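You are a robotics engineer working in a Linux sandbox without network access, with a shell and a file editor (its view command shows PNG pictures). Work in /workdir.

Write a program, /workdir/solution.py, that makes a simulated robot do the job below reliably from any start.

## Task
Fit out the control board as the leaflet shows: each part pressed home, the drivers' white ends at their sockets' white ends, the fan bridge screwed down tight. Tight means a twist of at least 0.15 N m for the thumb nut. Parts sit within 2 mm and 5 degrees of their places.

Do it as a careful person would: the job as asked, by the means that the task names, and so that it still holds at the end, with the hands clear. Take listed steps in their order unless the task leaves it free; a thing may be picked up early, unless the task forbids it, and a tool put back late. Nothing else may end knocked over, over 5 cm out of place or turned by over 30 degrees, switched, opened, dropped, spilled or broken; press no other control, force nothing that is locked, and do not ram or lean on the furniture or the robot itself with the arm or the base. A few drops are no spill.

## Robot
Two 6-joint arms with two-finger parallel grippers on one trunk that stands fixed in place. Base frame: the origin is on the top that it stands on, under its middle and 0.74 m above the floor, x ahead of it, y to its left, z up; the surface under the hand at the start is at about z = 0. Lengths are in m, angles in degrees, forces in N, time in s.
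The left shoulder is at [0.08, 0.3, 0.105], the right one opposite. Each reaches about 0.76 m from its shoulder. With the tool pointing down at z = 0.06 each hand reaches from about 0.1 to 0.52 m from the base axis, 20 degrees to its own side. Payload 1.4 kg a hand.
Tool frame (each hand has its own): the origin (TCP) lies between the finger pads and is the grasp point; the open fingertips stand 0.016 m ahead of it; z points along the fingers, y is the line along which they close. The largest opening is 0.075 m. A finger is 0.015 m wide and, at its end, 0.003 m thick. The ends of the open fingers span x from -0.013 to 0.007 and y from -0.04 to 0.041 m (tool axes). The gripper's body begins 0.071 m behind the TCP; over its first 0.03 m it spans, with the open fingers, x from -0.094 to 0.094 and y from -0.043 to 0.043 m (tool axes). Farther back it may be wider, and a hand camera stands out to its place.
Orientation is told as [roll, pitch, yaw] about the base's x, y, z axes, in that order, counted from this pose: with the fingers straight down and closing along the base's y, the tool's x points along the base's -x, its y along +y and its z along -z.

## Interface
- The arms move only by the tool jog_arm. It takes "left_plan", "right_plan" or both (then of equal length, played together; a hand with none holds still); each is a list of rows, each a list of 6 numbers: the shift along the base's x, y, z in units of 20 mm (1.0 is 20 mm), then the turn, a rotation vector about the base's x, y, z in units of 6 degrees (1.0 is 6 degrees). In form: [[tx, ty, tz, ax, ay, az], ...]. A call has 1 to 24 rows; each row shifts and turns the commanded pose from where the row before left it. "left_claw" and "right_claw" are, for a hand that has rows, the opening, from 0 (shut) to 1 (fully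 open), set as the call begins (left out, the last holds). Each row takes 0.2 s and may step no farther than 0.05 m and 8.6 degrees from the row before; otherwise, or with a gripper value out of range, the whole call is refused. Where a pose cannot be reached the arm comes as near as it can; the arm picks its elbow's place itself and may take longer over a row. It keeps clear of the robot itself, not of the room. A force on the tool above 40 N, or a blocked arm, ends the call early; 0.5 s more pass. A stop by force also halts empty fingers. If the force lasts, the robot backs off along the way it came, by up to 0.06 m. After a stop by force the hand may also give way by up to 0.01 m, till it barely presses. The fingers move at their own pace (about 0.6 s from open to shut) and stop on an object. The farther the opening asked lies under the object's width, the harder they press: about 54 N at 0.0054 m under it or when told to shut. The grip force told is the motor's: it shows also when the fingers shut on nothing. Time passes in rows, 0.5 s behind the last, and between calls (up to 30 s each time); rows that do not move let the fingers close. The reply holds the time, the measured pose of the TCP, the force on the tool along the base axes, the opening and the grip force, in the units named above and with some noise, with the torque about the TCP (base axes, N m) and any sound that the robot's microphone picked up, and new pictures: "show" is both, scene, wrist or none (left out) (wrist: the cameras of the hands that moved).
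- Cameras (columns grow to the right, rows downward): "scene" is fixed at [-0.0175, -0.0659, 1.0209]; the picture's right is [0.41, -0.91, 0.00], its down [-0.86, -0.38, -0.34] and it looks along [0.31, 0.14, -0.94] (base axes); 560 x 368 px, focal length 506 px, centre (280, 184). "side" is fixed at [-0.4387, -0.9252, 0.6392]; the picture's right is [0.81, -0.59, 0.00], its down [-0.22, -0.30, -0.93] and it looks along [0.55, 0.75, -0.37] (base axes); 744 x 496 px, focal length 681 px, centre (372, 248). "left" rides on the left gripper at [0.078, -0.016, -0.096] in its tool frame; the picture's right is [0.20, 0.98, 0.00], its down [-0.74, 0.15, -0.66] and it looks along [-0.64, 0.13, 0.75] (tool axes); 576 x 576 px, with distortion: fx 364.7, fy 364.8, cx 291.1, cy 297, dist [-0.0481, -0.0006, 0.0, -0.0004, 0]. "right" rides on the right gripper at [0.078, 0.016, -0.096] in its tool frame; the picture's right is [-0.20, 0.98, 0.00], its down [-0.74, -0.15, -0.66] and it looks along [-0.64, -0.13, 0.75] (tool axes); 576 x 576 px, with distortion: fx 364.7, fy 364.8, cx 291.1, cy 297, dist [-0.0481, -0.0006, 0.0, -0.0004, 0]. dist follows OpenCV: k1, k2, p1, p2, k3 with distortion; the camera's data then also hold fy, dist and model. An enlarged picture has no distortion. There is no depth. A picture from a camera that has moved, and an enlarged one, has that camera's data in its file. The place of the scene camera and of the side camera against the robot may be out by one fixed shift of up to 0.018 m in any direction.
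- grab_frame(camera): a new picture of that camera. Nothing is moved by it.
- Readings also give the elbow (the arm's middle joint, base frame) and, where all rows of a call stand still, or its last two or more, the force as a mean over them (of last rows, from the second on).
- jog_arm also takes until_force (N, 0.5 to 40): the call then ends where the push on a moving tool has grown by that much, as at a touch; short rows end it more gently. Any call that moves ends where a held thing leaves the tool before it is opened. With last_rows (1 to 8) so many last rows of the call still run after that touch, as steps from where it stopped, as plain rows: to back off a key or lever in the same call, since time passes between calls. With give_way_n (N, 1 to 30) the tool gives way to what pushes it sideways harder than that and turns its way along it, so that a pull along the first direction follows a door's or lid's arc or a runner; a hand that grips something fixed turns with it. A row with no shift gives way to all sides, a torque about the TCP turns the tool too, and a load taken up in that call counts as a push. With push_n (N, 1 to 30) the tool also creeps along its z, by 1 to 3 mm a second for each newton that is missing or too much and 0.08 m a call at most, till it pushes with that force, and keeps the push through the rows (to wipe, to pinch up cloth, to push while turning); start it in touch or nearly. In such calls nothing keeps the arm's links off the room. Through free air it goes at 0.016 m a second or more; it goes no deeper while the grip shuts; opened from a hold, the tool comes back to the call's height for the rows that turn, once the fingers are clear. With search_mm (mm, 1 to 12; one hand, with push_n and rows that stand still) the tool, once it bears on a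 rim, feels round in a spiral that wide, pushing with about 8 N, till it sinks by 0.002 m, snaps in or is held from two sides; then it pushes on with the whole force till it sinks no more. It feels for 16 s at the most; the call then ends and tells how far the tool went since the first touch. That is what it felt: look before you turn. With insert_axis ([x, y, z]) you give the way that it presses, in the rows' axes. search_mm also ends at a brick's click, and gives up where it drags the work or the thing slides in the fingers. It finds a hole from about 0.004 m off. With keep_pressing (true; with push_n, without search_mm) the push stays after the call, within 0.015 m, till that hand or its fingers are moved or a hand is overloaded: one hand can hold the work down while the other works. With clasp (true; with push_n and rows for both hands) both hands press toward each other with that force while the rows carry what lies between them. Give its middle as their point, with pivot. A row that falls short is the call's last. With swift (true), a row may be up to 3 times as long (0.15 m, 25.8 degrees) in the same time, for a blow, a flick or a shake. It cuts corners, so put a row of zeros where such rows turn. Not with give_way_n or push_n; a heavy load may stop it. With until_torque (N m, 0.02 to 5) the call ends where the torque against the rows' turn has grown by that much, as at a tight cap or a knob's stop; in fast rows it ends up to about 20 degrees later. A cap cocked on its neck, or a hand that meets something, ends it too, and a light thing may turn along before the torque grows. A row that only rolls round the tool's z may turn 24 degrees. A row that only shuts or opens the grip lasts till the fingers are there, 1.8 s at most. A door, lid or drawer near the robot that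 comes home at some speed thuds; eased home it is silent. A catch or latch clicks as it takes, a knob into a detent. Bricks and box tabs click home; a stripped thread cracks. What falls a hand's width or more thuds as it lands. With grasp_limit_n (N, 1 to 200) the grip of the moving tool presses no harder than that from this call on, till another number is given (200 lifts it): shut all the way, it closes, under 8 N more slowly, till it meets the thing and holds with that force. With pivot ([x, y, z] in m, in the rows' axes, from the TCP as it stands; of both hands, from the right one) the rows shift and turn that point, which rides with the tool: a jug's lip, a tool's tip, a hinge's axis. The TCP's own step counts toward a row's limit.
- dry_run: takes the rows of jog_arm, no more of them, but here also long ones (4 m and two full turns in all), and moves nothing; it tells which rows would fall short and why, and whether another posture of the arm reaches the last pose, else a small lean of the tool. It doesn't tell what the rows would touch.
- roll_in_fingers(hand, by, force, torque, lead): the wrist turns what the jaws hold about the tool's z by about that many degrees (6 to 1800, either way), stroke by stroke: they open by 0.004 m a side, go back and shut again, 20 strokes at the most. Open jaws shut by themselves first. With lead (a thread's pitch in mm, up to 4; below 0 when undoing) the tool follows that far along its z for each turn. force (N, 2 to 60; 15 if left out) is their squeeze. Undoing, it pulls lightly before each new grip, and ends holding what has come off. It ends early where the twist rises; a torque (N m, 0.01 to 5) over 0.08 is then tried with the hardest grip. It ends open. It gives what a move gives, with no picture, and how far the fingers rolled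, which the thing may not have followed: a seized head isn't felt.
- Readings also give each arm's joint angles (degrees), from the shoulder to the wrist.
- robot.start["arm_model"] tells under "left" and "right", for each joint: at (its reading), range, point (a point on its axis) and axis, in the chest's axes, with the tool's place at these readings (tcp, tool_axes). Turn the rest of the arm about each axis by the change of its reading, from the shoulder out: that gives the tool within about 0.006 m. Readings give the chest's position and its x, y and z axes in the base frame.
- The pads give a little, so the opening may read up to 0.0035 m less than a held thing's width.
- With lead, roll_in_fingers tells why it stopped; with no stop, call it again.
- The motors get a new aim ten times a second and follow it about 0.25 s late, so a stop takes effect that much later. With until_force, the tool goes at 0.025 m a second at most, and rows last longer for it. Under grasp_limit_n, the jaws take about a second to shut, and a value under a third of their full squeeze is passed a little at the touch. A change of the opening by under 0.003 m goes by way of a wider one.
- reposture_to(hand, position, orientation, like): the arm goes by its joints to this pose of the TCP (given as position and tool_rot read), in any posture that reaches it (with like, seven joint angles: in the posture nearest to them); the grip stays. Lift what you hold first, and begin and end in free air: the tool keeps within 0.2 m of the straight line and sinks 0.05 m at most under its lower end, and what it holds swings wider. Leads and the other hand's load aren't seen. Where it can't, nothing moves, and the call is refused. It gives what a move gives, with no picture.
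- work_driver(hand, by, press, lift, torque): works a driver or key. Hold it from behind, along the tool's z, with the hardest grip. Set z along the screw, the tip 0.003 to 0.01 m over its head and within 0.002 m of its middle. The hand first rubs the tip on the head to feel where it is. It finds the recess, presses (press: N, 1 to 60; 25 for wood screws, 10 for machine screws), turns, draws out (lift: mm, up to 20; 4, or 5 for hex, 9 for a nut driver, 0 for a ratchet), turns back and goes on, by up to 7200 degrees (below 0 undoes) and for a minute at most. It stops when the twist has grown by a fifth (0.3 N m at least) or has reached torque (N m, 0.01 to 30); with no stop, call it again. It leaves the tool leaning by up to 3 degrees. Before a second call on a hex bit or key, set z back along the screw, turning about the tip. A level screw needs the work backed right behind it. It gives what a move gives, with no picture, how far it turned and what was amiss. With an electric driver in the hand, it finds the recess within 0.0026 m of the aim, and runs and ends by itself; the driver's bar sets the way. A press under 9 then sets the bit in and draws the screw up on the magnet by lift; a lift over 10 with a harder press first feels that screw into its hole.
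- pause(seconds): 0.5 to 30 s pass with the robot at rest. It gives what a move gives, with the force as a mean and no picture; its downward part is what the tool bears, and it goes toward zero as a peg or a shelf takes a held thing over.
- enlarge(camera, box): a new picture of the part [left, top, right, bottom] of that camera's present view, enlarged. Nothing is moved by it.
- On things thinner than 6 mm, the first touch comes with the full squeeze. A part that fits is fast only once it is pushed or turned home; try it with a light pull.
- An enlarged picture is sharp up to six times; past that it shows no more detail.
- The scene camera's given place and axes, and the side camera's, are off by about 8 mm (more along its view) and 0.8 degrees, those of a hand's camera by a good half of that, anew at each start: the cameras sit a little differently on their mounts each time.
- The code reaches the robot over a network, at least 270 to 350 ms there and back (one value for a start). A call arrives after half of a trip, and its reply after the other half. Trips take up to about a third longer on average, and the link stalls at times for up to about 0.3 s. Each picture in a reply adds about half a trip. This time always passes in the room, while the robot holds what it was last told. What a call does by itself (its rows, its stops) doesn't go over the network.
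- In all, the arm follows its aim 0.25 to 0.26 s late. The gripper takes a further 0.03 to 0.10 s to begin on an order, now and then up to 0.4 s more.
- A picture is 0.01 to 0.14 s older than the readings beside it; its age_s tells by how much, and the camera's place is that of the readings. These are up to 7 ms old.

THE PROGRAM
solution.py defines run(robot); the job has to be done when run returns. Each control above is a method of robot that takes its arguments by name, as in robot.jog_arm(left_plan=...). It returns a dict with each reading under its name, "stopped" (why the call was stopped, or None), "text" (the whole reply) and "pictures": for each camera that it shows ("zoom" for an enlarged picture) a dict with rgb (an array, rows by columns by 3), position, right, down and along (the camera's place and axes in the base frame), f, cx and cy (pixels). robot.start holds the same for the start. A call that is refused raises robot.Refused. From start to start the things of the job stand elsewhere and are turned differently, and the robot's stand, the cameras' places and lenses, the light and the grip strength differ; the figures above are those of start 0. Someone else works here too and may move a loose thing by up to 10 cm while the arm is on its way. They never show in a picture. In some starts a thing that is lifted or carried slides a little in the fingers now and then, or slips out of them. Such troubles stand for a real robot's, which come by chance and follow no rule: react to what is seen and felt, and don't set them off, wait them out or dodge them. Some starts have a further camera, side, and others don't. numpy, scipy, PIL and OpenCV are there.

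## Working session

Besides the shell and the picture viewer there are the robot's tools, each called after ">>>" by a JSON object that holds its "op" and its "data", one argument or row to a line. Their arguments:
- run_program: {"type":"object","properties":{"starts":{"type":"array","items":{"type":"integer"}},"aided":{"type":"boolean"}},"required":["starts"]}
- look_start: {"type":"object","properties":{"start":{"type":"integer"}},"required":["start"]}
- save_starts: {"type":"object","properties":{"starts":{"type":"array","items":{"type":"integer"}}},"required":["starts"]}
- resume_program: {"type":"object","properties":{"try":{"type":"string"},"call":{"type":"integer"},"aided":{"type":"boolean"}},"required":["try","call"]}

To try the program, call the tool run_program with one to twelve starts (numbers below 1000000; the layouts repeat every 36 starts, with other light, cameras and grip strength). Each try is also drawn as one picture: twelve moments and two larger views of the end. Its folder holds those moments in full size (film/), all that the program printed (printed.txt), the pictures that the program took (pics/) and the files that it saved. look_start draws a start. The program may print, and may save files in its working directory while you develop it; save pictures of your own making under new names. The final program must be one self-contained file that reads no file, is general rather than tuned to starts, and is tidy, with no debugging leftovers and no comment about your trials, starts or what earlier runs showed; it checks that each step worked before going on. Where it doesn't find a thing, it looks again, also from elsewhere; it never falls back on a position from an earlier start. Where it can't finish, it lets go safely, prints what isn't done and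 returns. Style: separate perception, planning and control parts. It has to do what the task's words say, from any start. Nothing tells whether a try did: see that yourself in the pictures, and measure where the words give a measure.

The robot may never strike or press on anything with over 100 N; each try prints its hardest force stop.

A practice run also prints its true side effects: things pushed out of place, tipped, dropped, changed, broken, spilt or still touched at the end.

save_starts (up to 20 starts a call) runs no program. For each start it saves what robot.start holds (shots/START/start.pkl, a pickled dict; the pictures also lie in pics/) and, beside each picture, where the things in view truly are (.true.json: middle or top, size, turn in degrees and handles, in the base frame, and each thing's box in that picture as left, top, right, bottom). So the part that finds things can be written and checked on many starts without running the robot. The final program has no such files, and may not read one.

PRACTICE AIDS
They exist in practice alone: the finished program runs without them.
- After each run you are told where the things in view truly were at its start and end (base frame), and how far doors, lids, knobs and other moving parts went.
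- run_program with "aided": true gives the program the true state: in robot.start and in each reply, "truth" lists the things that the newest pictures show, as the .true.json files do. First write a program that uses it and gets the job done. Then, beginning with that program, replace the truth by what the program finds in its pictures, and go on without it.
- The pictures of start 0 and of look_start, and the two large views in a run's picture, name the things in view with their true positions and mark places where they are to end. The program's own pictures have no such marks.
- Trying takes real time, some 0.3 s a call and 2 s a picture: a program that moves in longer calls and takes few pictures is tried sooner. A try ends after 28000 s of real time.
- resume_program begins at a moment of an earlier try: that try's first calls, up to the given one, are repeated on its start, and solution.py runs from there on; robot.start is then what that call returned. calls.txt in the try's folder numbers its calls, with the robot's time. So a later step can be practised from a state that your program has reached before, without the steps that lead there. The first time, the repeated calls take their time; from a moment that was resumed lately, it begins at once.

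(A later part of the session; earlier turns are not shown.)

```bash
    """Finds the next move of a part toward its place; `boxes` holds the obstacles for each arm."""

    def __init__(self, reaches, kind, boxes, spots, spare):
        self.reaches, self.kind, self.boxes, self.spots, self.spare = reaches, kind, boxes, spots, spare
        self.grasps = grasps_of(kind)

    def best_turns(self, where, cost_of):
        """For each arm and grasp, the least cost over the part's like poses, and the pose that has it."""
        poses = like_poses(self.kind, where)
        costs = np.array([[cost_of(reach, boxes, each) for reach, boxes in zip(self.reaches, self.boxes)] for each in poses])
        return costs.min(0), poses[costs.argmin(0)]

    def taking(self, where):
        return self.best_turns(where, lambda reach, boxes, each: grasp_costs(reach, self.grasps, each, boxes, self.spare))

    def seating(self, seat):
        def cost_of(reach, boxes, goal):
            home = grasp_costs(reach, self.grasps, goal, boxes, RELEASE_OPENING)
            partly = grasp_costs(reach, self.grasps, shifted(goal, EZ * (self.kind.pins - 4)), boxes, RELEASE_OPENING, np.isinf(home))
            return np.minimum(home, partly + 4)
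        return self.best_turns(seat, cost_of)

    def cheapest(self, table, sources, target, final):
        arm, grasp = np.unravel_index(table.argmin(), table.shape)
        return Move(float(table[arm, grasp]) + SET_DOWN_COST * (not final), arm, self.grasps.poses[grasp], self.grasps.widths[grasp],
                    self.spare, sources[arm, grasp], target[arm, grasp] if final else target, final)

    def through(self, values, sources, rests):
        """The cheapest way to each resting pose, given what each arm's grasps have cost so far."""
        moves = []
        for up in rests:
            poses = np.array([resting_pose(self.kind, spot, up, heading) for spot in self.spots for heading in range(0, 360, 20)])
            costs = np.full((len(poses),) + values.shape, np.inf, np.float32)
            for arm, (reach, boxes) in enumerate(zip(self.reaches, self.boxes)):
                total = values[arm] + self.grasps.costs + floor_costs(self.grasps, poses[0])
                order = np.argsort(total)[:np.isfinite(total).sum()]
                chosen = order[np.unique(self.grasps.family[order], return_index=True)[1]]
                for width in np.unique(self.grasps.widths[chosen]):
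                    rows = chosen[self.grasps.widths[chosen] == width]
                    tools = (poses[:, None] @ self.grasps.poses[rows]).reshape(-1, 4, 4)
                    found = reach.costs(tools, reach.hand(width + SPARE_OPENING)[::-3], boxes, comfort=16, table=False)
                    costs[:, arm, rows] = found.reshape(len(poses), -1) + total[rows]
            moves += [self.cheapest(table, sources, where, False) for where, table in zip(poses, costs)]
        return moves

    def aside(self, where):
        """The cheapest move that sets the part down elsewhere, or None."""
        moves = self.through(*self.taking(where), self.kind.rests) if self.spots else []
        return min((move for move in moves if move.cost < np.inf), key=lambda move: move.cost - 3 * move.target[2, 2], default=None)

    def toward(self, where, seat):
        """The first move of the cheapest plan of up to three moves, or None."""
        taking, sources = self.taking(where)
        seating, goals = self.seating(seat)
        best = self.cheapest(taking + self.grasps.costs + seating, sources, goals, True)
        if best.cost > 1.5 * SET_DOWN_COST and self.spots:
            firsts, lasts = self.through(taking, sources, self.kind.rests), self.through(seating, goals, self.kind.rests)
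            onward = [last.cost - SET_DOWN_COST for last in lasts]
            best = min([best] + [replace(first, cost=first.cost + rest) for first, rest in zip(firsts, onward)], key=lambda move: move.cost)
            for first in sorted(firsts, key=lambda move: move.cost)[:30:3]:
                if best.cost > max(first.cost + 1.5 * SET_DOWN_COST, 3.5 * SET_DOWN_COST):
                    seconds = self.through(*self.taking(first.target), self.kind.rests[:1])
                    rest = min(second.cost + rest for second, rest in zip(seconds, onward))
                    best = min(best, replace(first, cost=first.cost + rest), key=lambda move: move.cost)
        return best if best.cost < np.inf else None


def free_spots(boxes, terrain, near, radius, count=4):
    """Places on the table with most room round them, some way apart, where a part of this radius can lie."""
    grid = np.array(list(itertools.product(range(130, 460, 15), range(-330, 331, 15), [2.0])))
    room = np.minimum(box_gaps(grid[:, None], np.zeros(1), boxes, radius + 90).min(1), terrain.gaps(grid))
    worth = np.where(room > radius + 16, room - 0.1 * np.linalg.norm(grid - near, axis=1), -np.inf)
    spots = []
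    while len(spots) < count and worth.max() > -np.inf:
        spots.append(grid[worth.argmax()])
        worth[np.linalg.norm(grid - spots[-1], axis=1) < 85] = -np.inf
    return spots
'''
s=s.replace('''SPARE_OPENING = 11.0
''','''SPARE_OPENING, RELEASE_OPENING = 11.0, 5.0
''').replace("def grasp_costs(reach, grasps, where, boxes, among=None, spare=SPARE_OPENING):","def grasp_costs(reach, grasps, where, boxes, spare, among=True):")
s=s.replace('''    wanted = np.ones(len(costs), bool) if among is None else among
    wanted = wanted & np.isfinite(floor_costs(grasps, where))''','''    wanted = among & np.isfinite(floor_costs(grasps, where))''')
open('src/55_grasps.py','w').write(s)
E
cat > src/60_control.py <<'E'


# ======================================================================================
# Control: the arms
# ======================================================================================

class Setback(Exception):
    """A step did not go as planned and has to be tried afresh."""


class Arm:
    """One arm: its readings, its command, and moves that allow for the friction in its joints."""
    ROW = np.array([20.0, 20.0, 20.0, 6.0, 6.0, 6.0])
    PLAY = np.array([0.15, 0.05, 0.05, 0.05, 0.05, 0.05])
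    FRICTION = np.array([0.42, 0.74, 0.62, 0.42, 0.5, 0.42])
    STEP_ERROR = np.array([0.15, 0.2, 0.18, 0.1, 0.1, 0.1])
    STIFFNESS = np.array([80.0, 80.0, 80.0, 40.0, 10.0, 10.0])  # N m per radian

    def __init__(self, robot, side, terrain):
        self.robot, self.side = robot, side
        start = robot.start
        self.lens = start["pictures"][side]
        self.kinematics = Kinematics(start["arm_model"][side], np.array(start["chest position"]))
        self.model = ArmModel(self.kinematics, inv(self.told_tool(start)) @ camera_pose(self.lens))
        self.reach = Reach(self.model, terrain)
        self.q, self.play, self.trim = self.kinematics.joints(self.told_tool(start)), np.zeros(6), np.eye(4)
        self.aim, self.in_step = self.q, False
        self.lead = {-1: -self.FRICTION, 1: self.FRICTION.copy()}
        self.load, self.held = None, np.eye(4)  # the part in the fingers, and its pose in the tool's frame
        self.take(start)

    # Readings

    def told_tool(self, reply):
        turn = Rotation.from_euler("xyz", reply[self.side + "_tool_rot"], degrees=True).as_matrix()
        return pose(np.array(reply[self.side + "_position"]) * 1000, turn @ DOWN)

    def note(self, told_tool):
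        q = self.kinematics.joints(told_tool)
        self.play, self.q = np.clip(self.play + (q - self.q) / self.PLAY, -1, 1), q

    def take(self, reply):
        self.note(self.told_tool(reply))
        self.gap = reply[self.side + "_finger_gap"] * 1000
        return reply

    @property
    def tool(self):
        return self.trim @ self.model.tool(self.q, self.play)

    @property
    def carried(self):
        return self.tool @ self.held

    def joints_for(self, tool):
        q = self.model.joints(inv(self.trim) @ tool, self.play)
        if self.kinematics.margin(q) < -3:
            raise Setback(f"the {self.side} arm can't reach there")
        return q

    def view(self, point=None, radius=0.0):
        """A picture of the whole field of the hand's camera, or enlarged round a point."""
        box = np.array([0, 0, 576, 576])
        if point is not None:
            local = apply(inv(self.tool @ self.model.mount), point)
            half = np.clip(self.lens["f"] * radius / local[2], 48, 288)
            slopes = local[:2] / local[2]
            middle = self.lens["f"] * slopes * (1 - 0.048 * slopes @ slopes) + (self.lens["cx"], self.lens["cy"])
            box = np.tile(np.round(np.clip(middle, half, 576 - half) - half), 2) + np.repeat([0, np.floor(2 * half)], 2)
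        picture = self.robot.enlarge(camera=self.side, box=[int(v) for v in np.clip(box, 0, 576)])["pictures"]["zoom"]
        self.note(camera_pose(picture) @ inv(self.model.told_mount))
        return View(picture, self.tool @ self.model.mount)

    def blockers(self):
        """What of the hand stands in its camera's way."""
        return [(gripper_shape(round(self.gap)), self.tool)] + ([(self.load.kind.shape, self.carried)] if self.load else [])

    # Commands

    def call(self, control, **arguments):
        try:
            return self.take(getattr(self.robot, control)(**arguments))
        except self.robot.Refused as refusal:
            raise Setback(f"the {self.side} arm refused: {refusal}") from None

    def jog(self, path, opening=None):
        """Commands the joints along a path, a row or more for each point of it."""
        path = [self.aim, *np.clip(path, self.kinematics.range[:, 0] + 0.3, self.kinematics.range[:, 1] - 0.3)]
        path = np.concatenate([resample(np.array(pair), self.kinematics, 1.12)[1:] for pair in zip(path[:-1], path[1:])])
        claw = {} if opening is None else {self.side + "_claw": float(np.clip(opening / FULL_OPENING, 0, 1))}
        for first in range(0, len(path), 24):
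            tools = [self.kinematics.forward(q) for q in [self.aim, *path[first:first + 24]]]
            rows = [(difference(b, a) / self.ROW).round(7).tolist() for a, b in zip(tools[:-1], tools[1:])]
            reply = self.call("jog_arm", **{self.side + "_plan": rows}, **claw)
            self.aim = path[first:first + 24][-1]
            if reply["stopped"] or "out of reach" in reply["text"]:
                self.aim, self.in_step = self.q, False
                raise Setback(f"the {self.side} arm stopped early: {reply['stopped'] or 'out of reach'}")
        return reply

    def restart(self):
        """Goes by the joints to where it stands; after that the command is exactly known again."""
        q = np.clip(self.q, self.kinematics.range[:, 0] + 2, self.kinematics.range[:, 1] - 2)
        tool = self.kinematics.forward(q)
        angles = Rotation.from_matrix(tool[:3, :3] @ DOWN).as_euler("xyz", degrees=True)
        self.in_step = True
        self.call("reposture_to", hand=self.side, position=(tool[:3, 3] / 1000).tolist(), orientation=angles.tolist(),
                  like=np.insert(q, 2, 0.0).tolist())
        self.aim = q

    def slack(self):
        """The command's lead on the joints at which they have no urge either way."""
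        return (self.lead[1] + self.lead[-1]) / 2

    def follow(self, way, pace=1.0, opening=None, dwell=2):
        """Moves along joint waypoints, leading each joint by its friction, and then relaxes."""
        path = resample(np.array(way), self.kinematics, pace, ease=np.abs(way[-1] - way[0]).max() > 3)
        ways, leads = np.zeros(6), []
        for move in np.diff(path, axis=0):
            ways = np.where(np.abs(move) > 0.02, np.sign(move), ways)
            leads.append(np.select([ways > 0, ways < 0], [self.lead[1], self.lead[-1]], self.slack()))
        commands = path[1:] + leads
        self.jog([*commands, *[commands[-1]] * dwell, path[-1] + self.slack()], opening)

    def glide(self, tool, pace=0.3):
        """Moves the tool along a straight line."""
        start = self.tool
        step = difference(tool, start)
        count = int(np.linalg.norm(step[:3]) / 10) + 1
        self.follow([self.q] + [self.joints_for(nudged(start, step * (k + 1) / count)) for k in range(count)], pace)

    def rise(self, shift, pace=0.3):
        """Shifts the tool as nearly as the arm can."""
        self.follow([self.q] + [self.reach.lifted(self.q, shift * share) for share in (0.25, 0.5, 0.75, 1)], pace, dwell=1)

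    def nudge(self, step):
        """Turns the joints by small amounts, and learns from how far they went."""
        before = self.q
        self.follow([before, before + step])
        for joint in np.flatnonzero(np.abs(step) > 0.02):
            way = int(np.sign(step[joint]))
            lead = self.lead[way][joint] + np.clip(0.4 * (before[joint] + step[joint] - self.q[joint]), -0.1, 0.1)
            self.lead[way][joint] = way * np.clip(way * lead, 0.45 * self.FRICTION[joint], 1.5 * self.FRICTION[joint])

    def settle(self, tool, tolerance, point=(0, 0, 0), rounds=5):
        """Brings a point of the tool to its goal with as few and as light joints as will do; tells if it is there."""
        tolerance = np.asarray(tolerance, float)
        for remaining in range(rounds, -1, -1):
            now = self.tool @ pose(point)
            error = difference(tool @ pose(point), now) / tolerance
            if np.abs(error).max() <= 1 or not remaining:
                return np.abs(error).max() <= 1
            J = self.kinematics.jacobian(self.q + self.model.errors[:6], now[:3, 3]) / tolerance[:, None]
            options = []
            for used in itertools.product((0.0, 1.0), repeat=6):
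                A = J * used
                step = np.linalg.solve(A.T @ A + 0.01 * np.eye(6), A.T @ error)
                options.append((np.sum((error - A @ step) ** 2) + np.sum((A * self.STEP_ERROR) ** 2) + 1e6 * (not any(used)), step))
            self.nudge(min(options, key=lambda option: option[0])[1])

    def raised(self, tool, height):
        """The pose from which the shoulder alone brings the tool down by this height to the one given."""
        q = self.joints_for(tool)
        q[1] += height / self.kinematics.jacobian(q, tool[:3, 3])[2, 1]
        return self.trim @ self.model.tool(q, self.play)

    def lower(self, level):
        """Lowers the tool to a level, or till it rests lightly on something, by the shoulder alone."""
        rate = self.kinematics.jacobian(self.q, self.tool[:3, 3])[2, 1]
        command, way = self.q + self.slack(), -np.sign(rate)
        command[1] = self.q[1] + way * 0.7 * self.FRICTION[1]
        for attempt in range(4):
            above, before = self.tool[2, 3] - level, self.q[1]
            if above < 0.5:
                break
            command[1] -= 0.9 * min(above, 2.5 if attempt else np.inf) / rate
            self.jog([*np.linspace(self.aim, command, int(above / 2.5) + 2)[1:], command])
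            if way * (command[1] - self.q[1]) > self.FRICTION[1] + 0.6 and abs(self.q[1] - before) < 0.15 + (not attempt) * 9:
                break

    def push(self, force, point):
        """Bears down on a point with so many newtons; tells whether a part was heard to snap home."""
        lever = np.degrees(self.kinematics.jacobian(self.q, point)[2]) / 1000
        command = self.q + self.slack() - np.degrees(force * lever / self.STIFFNESS)
        return "snap" in self.jog([(self.aim + command) / 2, command, command, command])["text"]

    def relax(self, opening=None):
        """Lets go of any push, and sets the fingers."""
        self.jog(np.linspace(self.aim, self.q + self.slack(), 4)[[1, 2, 3]] if opening is None else [self.q + self.slack()] * 3, opening)

    def roll(self, **options):
        reply = self.call("roll_in_fingers", hand=self.side, **options)
        self.aim, self.in_step = self.q, False
        return reply


class Trunk:
    """Both arms; it takes them through free air."""

    def __init__(self, robot, bench):
        self.bench = bench
        self.arms = [Arm(robot, side, bench.terrain) for side in ("left", "right")]
        self.body = [box_between(pose(), (-55, -55, 0), (55, 55, 95)), box_between(pose((0, 0, 60), rot(EY * -19)), (-25, -25, 0), (20, 25, 600)),
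                     box_between(pose(), (-150, -260, 0), (0, 260, 150))]
        for arm in self.arms:
            foot = pose((*arm.kinematics.base[:2], 0))
            self.body += [box_between(foot, (-45, -45, 0), (55, 45, 140)), box_between(foot, (-40, -103, 0), (40, 103, 6))]

    def other(self, arm):
        return self.arms[arm is self.arms[0]]

    def nearest(self, point):
        """The arms, first the one that suits a point best."""
        return sorted(self.arms, key=lambda arm: 70 * self.is_parked(arm) - 2 * arm.reach.side * point[1])

    def parking(self, arm):
        return arm.kinematics.joints(pose((270, 420 * arm.reach.side, 170), rot(EZ * 25 * arm.reach.side) @ DOWN))

    def is_parked(self, arm):
        return np.abs(arm.q - self.parking(arm)).max() < 5

    def boxes(self, arm, without=(), parked=True):
        """Everything besides the terrain that this arm has to keep clear of."""
        other = self.other(arm)
        return self.bench.boxes([*without, arm.load]) + self.body + other.reach.bulk(self.parking(other) if parked else other.q)

    def park(self, arm):
        if not self.is_parked(arm):
            self.move(arm, self.parking(arm))

    def travel(self, arm, goal, opening=None):
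        """Takes an arm to these joints, after the other has got out of the way."""
        self.park(self.other(arm))
        self.move(arm, goal, opening)

    def move(self, arm, goal, opening=None):
        hand = arm.reach.hand(max(arm.gap, opening or 0), load=arm.load and (arm.load.kind.shape, arm.held))
        try:
            if not arm.in_step:
                arm.restart()
            way = arm.reach.route(arm.q, goal, hand, self.boxes(arm, parked=False))
            if way is None:
                raise Setback(f"no clear way for the {arm.side} arm")
            arm.trim = np.eye(4)
            arm.follow(way, 0.8 if arm.load else 1.0, opening, dwell=1)
        except Setback:
            arm.reach.shunned.append(goal)
            raise
E
cat > src/70_eyes.py <<'E'


# ======================================================================================
# Looking: taking the hands' cameras to where they see what is needed
# ======================================================================================

class Eyes:
    """Keeps the knowledge of the arms and of the bench up to date."""

    def __init__(self, trunk):
        self.trunk, self.bench = trunk, trunk.bench
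        self.calibration = Calibration([arm.model for arm in trunk.arms])

    # The arms and the board

    def calibrate(self):
        for arm in self.trunk.arms:
            view = arm.view()
            view.camera = arm.model.mount
            fit = fit_gripper(view, round(arm.gap))
            if fit.support > 0.3:
                self.calibration.add_mount(arm.model, fit)
        for arm in self.trunk.arms:
            seen, tried = 0, []
            while seen < 9 and len(tried) < 18:
                with suppress(Setback):
                    seen += self.sight_board(arm, seen, tried)
            if seen < 5:
                raise Setback("the board was not found")

    def sight_board(self, arm, seen, tried):
        """Looks at the board from where that teaches most; tells whether it was seen."""
        calibration, model = self.calibration, arm.model
        tried.append(arm.q + 360)
        ahead = pose((350, 70 * (0, 0, 1, -1)[len(tried) % 4], BOARD_HEIGHT))
        expected = ahead if calibration.board is None else calibration.board
        distances = (340,) if seen == 0 else (260, 340) if seen < 3 else (190, 260, 340)
        tools, sights = arm.reach.viewpoints(expected[:3, 3], distances, self.trunk.boxes(arm), 40 if seen < 3 else 20)
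        options = [(q, sight) for q, sight in zip(model.rough_joints(tools), sights) if np.abs(q - tried).max(1).min() > 15]

        def worth(option):
            q, sight = option
            far = np.abs(q - arm.q).max()
            if seen == 0:
                return -200 * sight[2] - 0.2 * far
            return np.linalg.slogdet(calibration.doubt(model, q))[1] - (far / (25 * seen + 10)) ** 2

        if not options:
            return False
        tried[-1] = max(options[::len(options) // 250 + 1], key=worth)[0]
        self.trunk.travel(arm, tried[-1])
        doubt = 99 if calibration.board is None else 2.5 * np.sqrt(np.trace(calibration.doubt(model, arm.q)[:3, :3]))
        view = arm.view(expected[:3, 3], 115 + 1.5 * doubt)
        fit = find_board(view, expected, doubt, arm.blockers())
        if fit:
            calibration.add_board(model, arm.q, arm.play, view.camera, fit)
            self.bench.fixtures[BOARD] = calibration.board
        return fit is not None

    # The whole bench

    def survey(self, near=None, kinds=(*SMALL_KINDS, BRIDGE)):
        """Looks over the bench, round a point first if one is given, till no part of these kinds is missing."""
        visited = []
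        for sweep in range(3):
            interest = np.float32(WORK_AREA)
            if near is not None:
                interest *= 0.03 + np.exp(-0.5 * np.sum((CELLS - near[:2]) ** 2, axis=2) / 80 ** 2)
            charts = []
            for _ in range(14):
                with suppress(Setback):
                    arm = self.look_from_afar(interest, visited)
                    charts.append(Chart(arm.view(), self.robot_blockers(arm)))
                    interest[grown(charts[-1].shown, -14)] = 0
                    self.find_large_things(charts)
                    self.find_small_parts(arm, charts[-1], thorough=near is not None or sweep > 0)
                    self.bench.terrain.take(charts, self.bench.outlines())
                unseen = np.sum((interest > 0) & ~self.bench.terrain.paper) / WORK_AREA.sum()
                if not any(map(self.bench.missing, kinds)) and (near is not None or sweep or unseen < 0.1):
                    return
                if unseen < 0.015:
                    break

    def robot_blockers(self, arm):
        boxes = [box for each in self.trunk.arms for box in each.reach.limb_boxes(each.q, 32)[:1]] + self.trunk.body[:2]
        return arm.blockers() + box_blockers(boxes)

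    def look_from_afar(self, interest, visited):
        """Takes a camera to where it sees most of what is of interest, not from where it has been."""
        busy = [arm for arm in self.trunk.arms if not self.trunk.is_parked(arm)][-1:] or self.trunk.arms[:1]
        dense = cv2.GaussianBlur(interest[::5, ::5], (0, 0), 6, borderType=cv2.BORDER_CONSTANT)
        dense *= np.where(CELLS[::5, ::5, 1] * busy[0].reach.side > -30, 1.0, 0.2) * (interest[::5, ::5] > 0)
        target = np.r_[CELLS[::5, ::5][np.unravel_index(dense.argmax(), dense.shape)], 0]
        wanted = interest[::10, ::10] > 0
        points, weights = at_level(0)[::10, ::10][wanted], interest[::10, ::10][wanted]
        interest[grown(hull_of(target[None]), 20)] = 0
        arm = self.trunk.nearest(target)[0]
        tools, _ = arm.reach.viewpoints(np.minimum(target, (470, 999, 0)), (220, 250, 285, 320), self.trunk.boxes(arm), 14)
        if not len(tools):
            raise Setback("no place to look from")
        tools = tools[::len(tools) // 300 + 1]
        lens = {**arm.lens, "f": 0.93 * arm.lens["f"]}
        view = View(lens, arm.model.mount)
        clear, worth = clear_pixels(view, [(gripper_shape(FULL_OPENING), np.eye(4))]), []
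        clear = cv2.erode(np.uint8(clear), np.ones((5, 5)), borderValue=0) > 0
        joints = arm.model.rough_joints(tools)
        for tool, q in zip(tools, joints):
            view.camera = tool @ arm.model.mount
            again = sum(np.linalg.norm(view.camera[:3, 3] - eye) < 60 for eye in visited)
            worth.append((weights @ in_sight(view, clear, points) + 1e-3) / (1 + again) / (1 + np.abs(q - arm.q).max() / 400))
        visited.append((tools[np.argmax(worth)] @ arm.model.mount)[:3, 3])
        self.trunk.travel(arm, joints[np.argmax(worth)], FULL_OPENING)
        return arm

    def find_large_things(self, charts):
        for shape, material in ((PAD, "pink"), (STAND, "metal")):
            if shape not in self.bench.fixtures and (fit := find_flat(charts, shape, material)):
                self.bench.fixtures[shape] = pose((*fit.pose[:2, 3], 0), rot(EZ * heading_of(fit.pose)))
        if self.bench.missing(BRIDGE) and (fit := find_flat(charts, BRIDGE.shape, BRIDGE.colour)):
            self.bench.add(Part(BRIDGE, fit.pose, np.linalg.inv(fit.information)))

    def find_small_parts(self, arm, chart, thorough):
        """Takes an enlarged picture of each spot in a chart that may be a missing part."""
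        bench, tried = self.bench, []
        for kind in SMALL_KINDS:
            alike = [BOARD] if kind is PLUG and not thorough else [s for s in BOARD.solids if s.material in ("green", "brass")]
            while bench.missing(kind):
                known = [part.corners for part in bench.parts] + [apply(bench.board, each.corners) for each in alike]
                seeds = [seed for seed in chart.seeds(kind, known) if all(np.linalg.norm(seed - other) > 7 for other in tried)]
                if not seeds:
                    break
                tried.append(seeds[0])
                view = arm.view(seeds[0], 36)
                middle = sample(view.rgb, view.pixels(seeds[0] + np.mgrid[-9:10, -9:10, :1].T[0]))
                kinds = [k for k in SMALL_KINDS if k is kind or kind.colour and k.colour and likeness(middle, k.colour).mean() > 0.08]
                sightings = identify([(view, arm.blockers() + bench.blockers(seeds[0]))], kinds, seeds[0])
                sightings = [each for each in sightings if all(np.linalg.norm(each.part.middle - p.middle) > 9 for p in bench.parts)]
                if sightings and sightings[0].support > 0.55 and sightings[0].evidence > 45:
                    bench.ground(sightings[0].part)
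                    bench.add(sightings[0].part)

    # One part

    def close_views(self, part):
        """Enlarged views (view, blockers) of a part from near by, each from another side."""
        centre, size = part.middle, part.kind.shape.reach
        for arm in self.trunk.nearest(centre):
            boxes = self.trunk.boxes(arm, [part]) + [box_between(pose(centre * (1, 1, 0)), (-size, -size, 0), (size, size, centre[2] + 20))]
            tools, sights = arm.reach.viewpoints(centre, (170, 200, 235, 280) if size < 40 else (220, 260, 300), boxes, 12)
            joints = arm.model.rough_joints(tools)
            cost = (np.degrees(np.arccos(-sights[:, 2])) / 12 - 2.7) ** 2 + np.linalg.norm(tools[:, :3, 3] - centre, axis=1) / 70
            for _ in range(min(len(tools), 4)):
                k = np.argmin(cost + np.abs(joints - arm.q).max(1) / 40)
                cost = cost + 12 * np.maximum(sights @ sights[k] - 0.55, 0)
                with suppress(Setback):
                    self.trunk.travel(arm, joints[k], FULL_OPENING)
                    yield arm.view(centre, size + 16), arm.blockers() + self.bench.blockers(centre, [part])

    def inspect(self, part):
        """Makes sure of a loose part's pose; if it is gone, it is forgotten and looked for."""
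        views, best = [], None
        for sight in itertools.islice(self.close_views(part), 4):
            views.append(sight)
            if len(part.kind.rests) > 1:
                sightings = identify(views, [part.kind], part.middle)
            else:
                start = track(sight[0], part.kind, part.pose, belief(5, 5), sight[1], 14).pose
                sightings = [fit_in_views(views[::-1], part.kind, start)]
            best = sightings[0] if sightings[0].support > 0.5 else None
            if best is None:
                views = []
                if sightings[0].support < 0.25:
                    break
                continue
            shift, turn = np.linalg.norm(offset_from(part.kind, best.part.pose, part.pose).reshape(2, 3), axis=1)
            if lead_of(sightings) > 30 and (len(views) > 1 or shift < 8 and turn < 10):
                break
        if best is None:
            self.lose(part, part.middle)
            raise Setback(f"the {part.kind.name} is not where it was")
        part.pose, part.covariance = best.part.pose, best.part.covariance
        self.bench.ground(part)
        self.bench.terrain.take([], [part.corners])

    def lose(self, part, near):
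        self.bench.parts.remove(part)
        self.bench.last_seen[part.kind] = near

    def refit(self, arm, part):
        """Brings a part's pose up to date from where the arm stands; tells whether it was seen."""
        view = arm.view(part.middle, part.kind.shape.reach + 12)
        prior = np.linalg.inv(loosened(part.covariance, 1.2, 0.7))
        fit = track(view, part.kind, part.pose, prior, arm.blockers() + self.bench.blockers(part.middle, [part]))
        if fit.support > 0.5:
            part.pose, part.covariance = fit.pose, np.linalg.inv(fit.information)
        return fit.support > 0.5

    def measure_load(self, arm, view=None):
        """Finds how the load sits in the fingers; tells whether it was seen."""
        kind, fresh = arm.load.kind, view is None
        view = copy(arm.view(apply(arm.carried, kind.shape.centre), kind.shape.reach + 8) if fresh else view)
        view.camera, hand = arm.model.mount, [(gripper_shape(round(arm.gap)), np.eye(4))]
        loose = belief((1.5, 2, 1.2), (1.5, 4, 3))
        fit = track(view, kind, arm.held, loose, hand, 6)
        if not fresh and np.all(np.abs(difference(fit.pose, arm.held)) < (0.8, 0.5, 0.8, 1.5, 2.5, 1.5)):
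            fit = fit_shape(view, kind.shape, fit.pose, belief((0.5, 0.2, 0.5), (0.5, 1.5, 0.5)), 1.0, hand, expected=arm.held)
        if fit.support > 0.4:
            arm.held = fit.pose
        return fit.support > 0.4

    def register(self, arm, point, radius):
        """Trims the arm's pose by a view of the board round a point, and measures any load in it; gives the view."""
        view = arm.view(point, radius)
        if arm.load and not self.measure_load(arm, view):
            raise Setback(f"the {arm.load.kind.name} can't be made out in the fingers")
        blockers = arm.blockers() + self.bench.blockers(point, [arm.load, BOARD])
        fit = fit_shape(view, BOARD, self.bench.board, belief(1.5, 0.3), 3.0, blockers)
        if fit.support < 0.6:
            fit = max(fit, fit_shape(view, BOARD, self.bench.board, belief(3, 0.5), 7.0, blockers), key=lambda each: each.evidence)
        if fit.support < 0.45:
            raise Setback("the board can't be made out")
        arm.trim = self.bench.board @ inv(fit.pose) @ arm.trim
        view.camera = arm.tool @ arm.model.mount
        return view

    def check_seat(self, arm, part, seat):
        """Sees how a part sits in its place: its offset (shift, turn), or None if it isn't there."""
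        kind = part.kind
        view = self.register(arm, seat[:3, 3], kind.shape.reach + 25)
        blockers = arm.blockers() + self.bench.blockers(seat[:3, 3], [part])
        fits = [fit_shape(view, kind.shape, shifted(seat, EZ * share * kind.pins), belief((0.5, 0.5, 3), 3), 2.5, blockers)
                for share in (0, 0.4, 0.8)]
        fit = max(fits, key=lambda each: each.evidence)
        if fit.support < 0.5:
            return None
        part.pose, part.covariance = fit.pose, np.linalg.inv(fit.information)
        return offset_from(kind, fit.pose, seat)
E
sed -i 's/self.fixtures, self.parts, self.terrain = {}, \[\], Terrain()/self.fixtures, self.parts, self.terrain, self.last_seen = {}, [], Terrain(), {}/' src/46_bench.py
sed -i 's/^from dataclasses import/from contextlib import suppress\nfrom copy import copy\nfrom dataclasses import/' src/00_head.py
git init -q 2>/dev/null; mv src/70_job.py dev/old_70_job.py; ls src
```

```text
00_head.py
10_geometry.py
15_kinematics.py
20_models.py
30_fit.py
40_calibration.py
45_parts.py
46_bench.py
50_space.py
55_grasps.py
60_control.py
70_eyes.py
```

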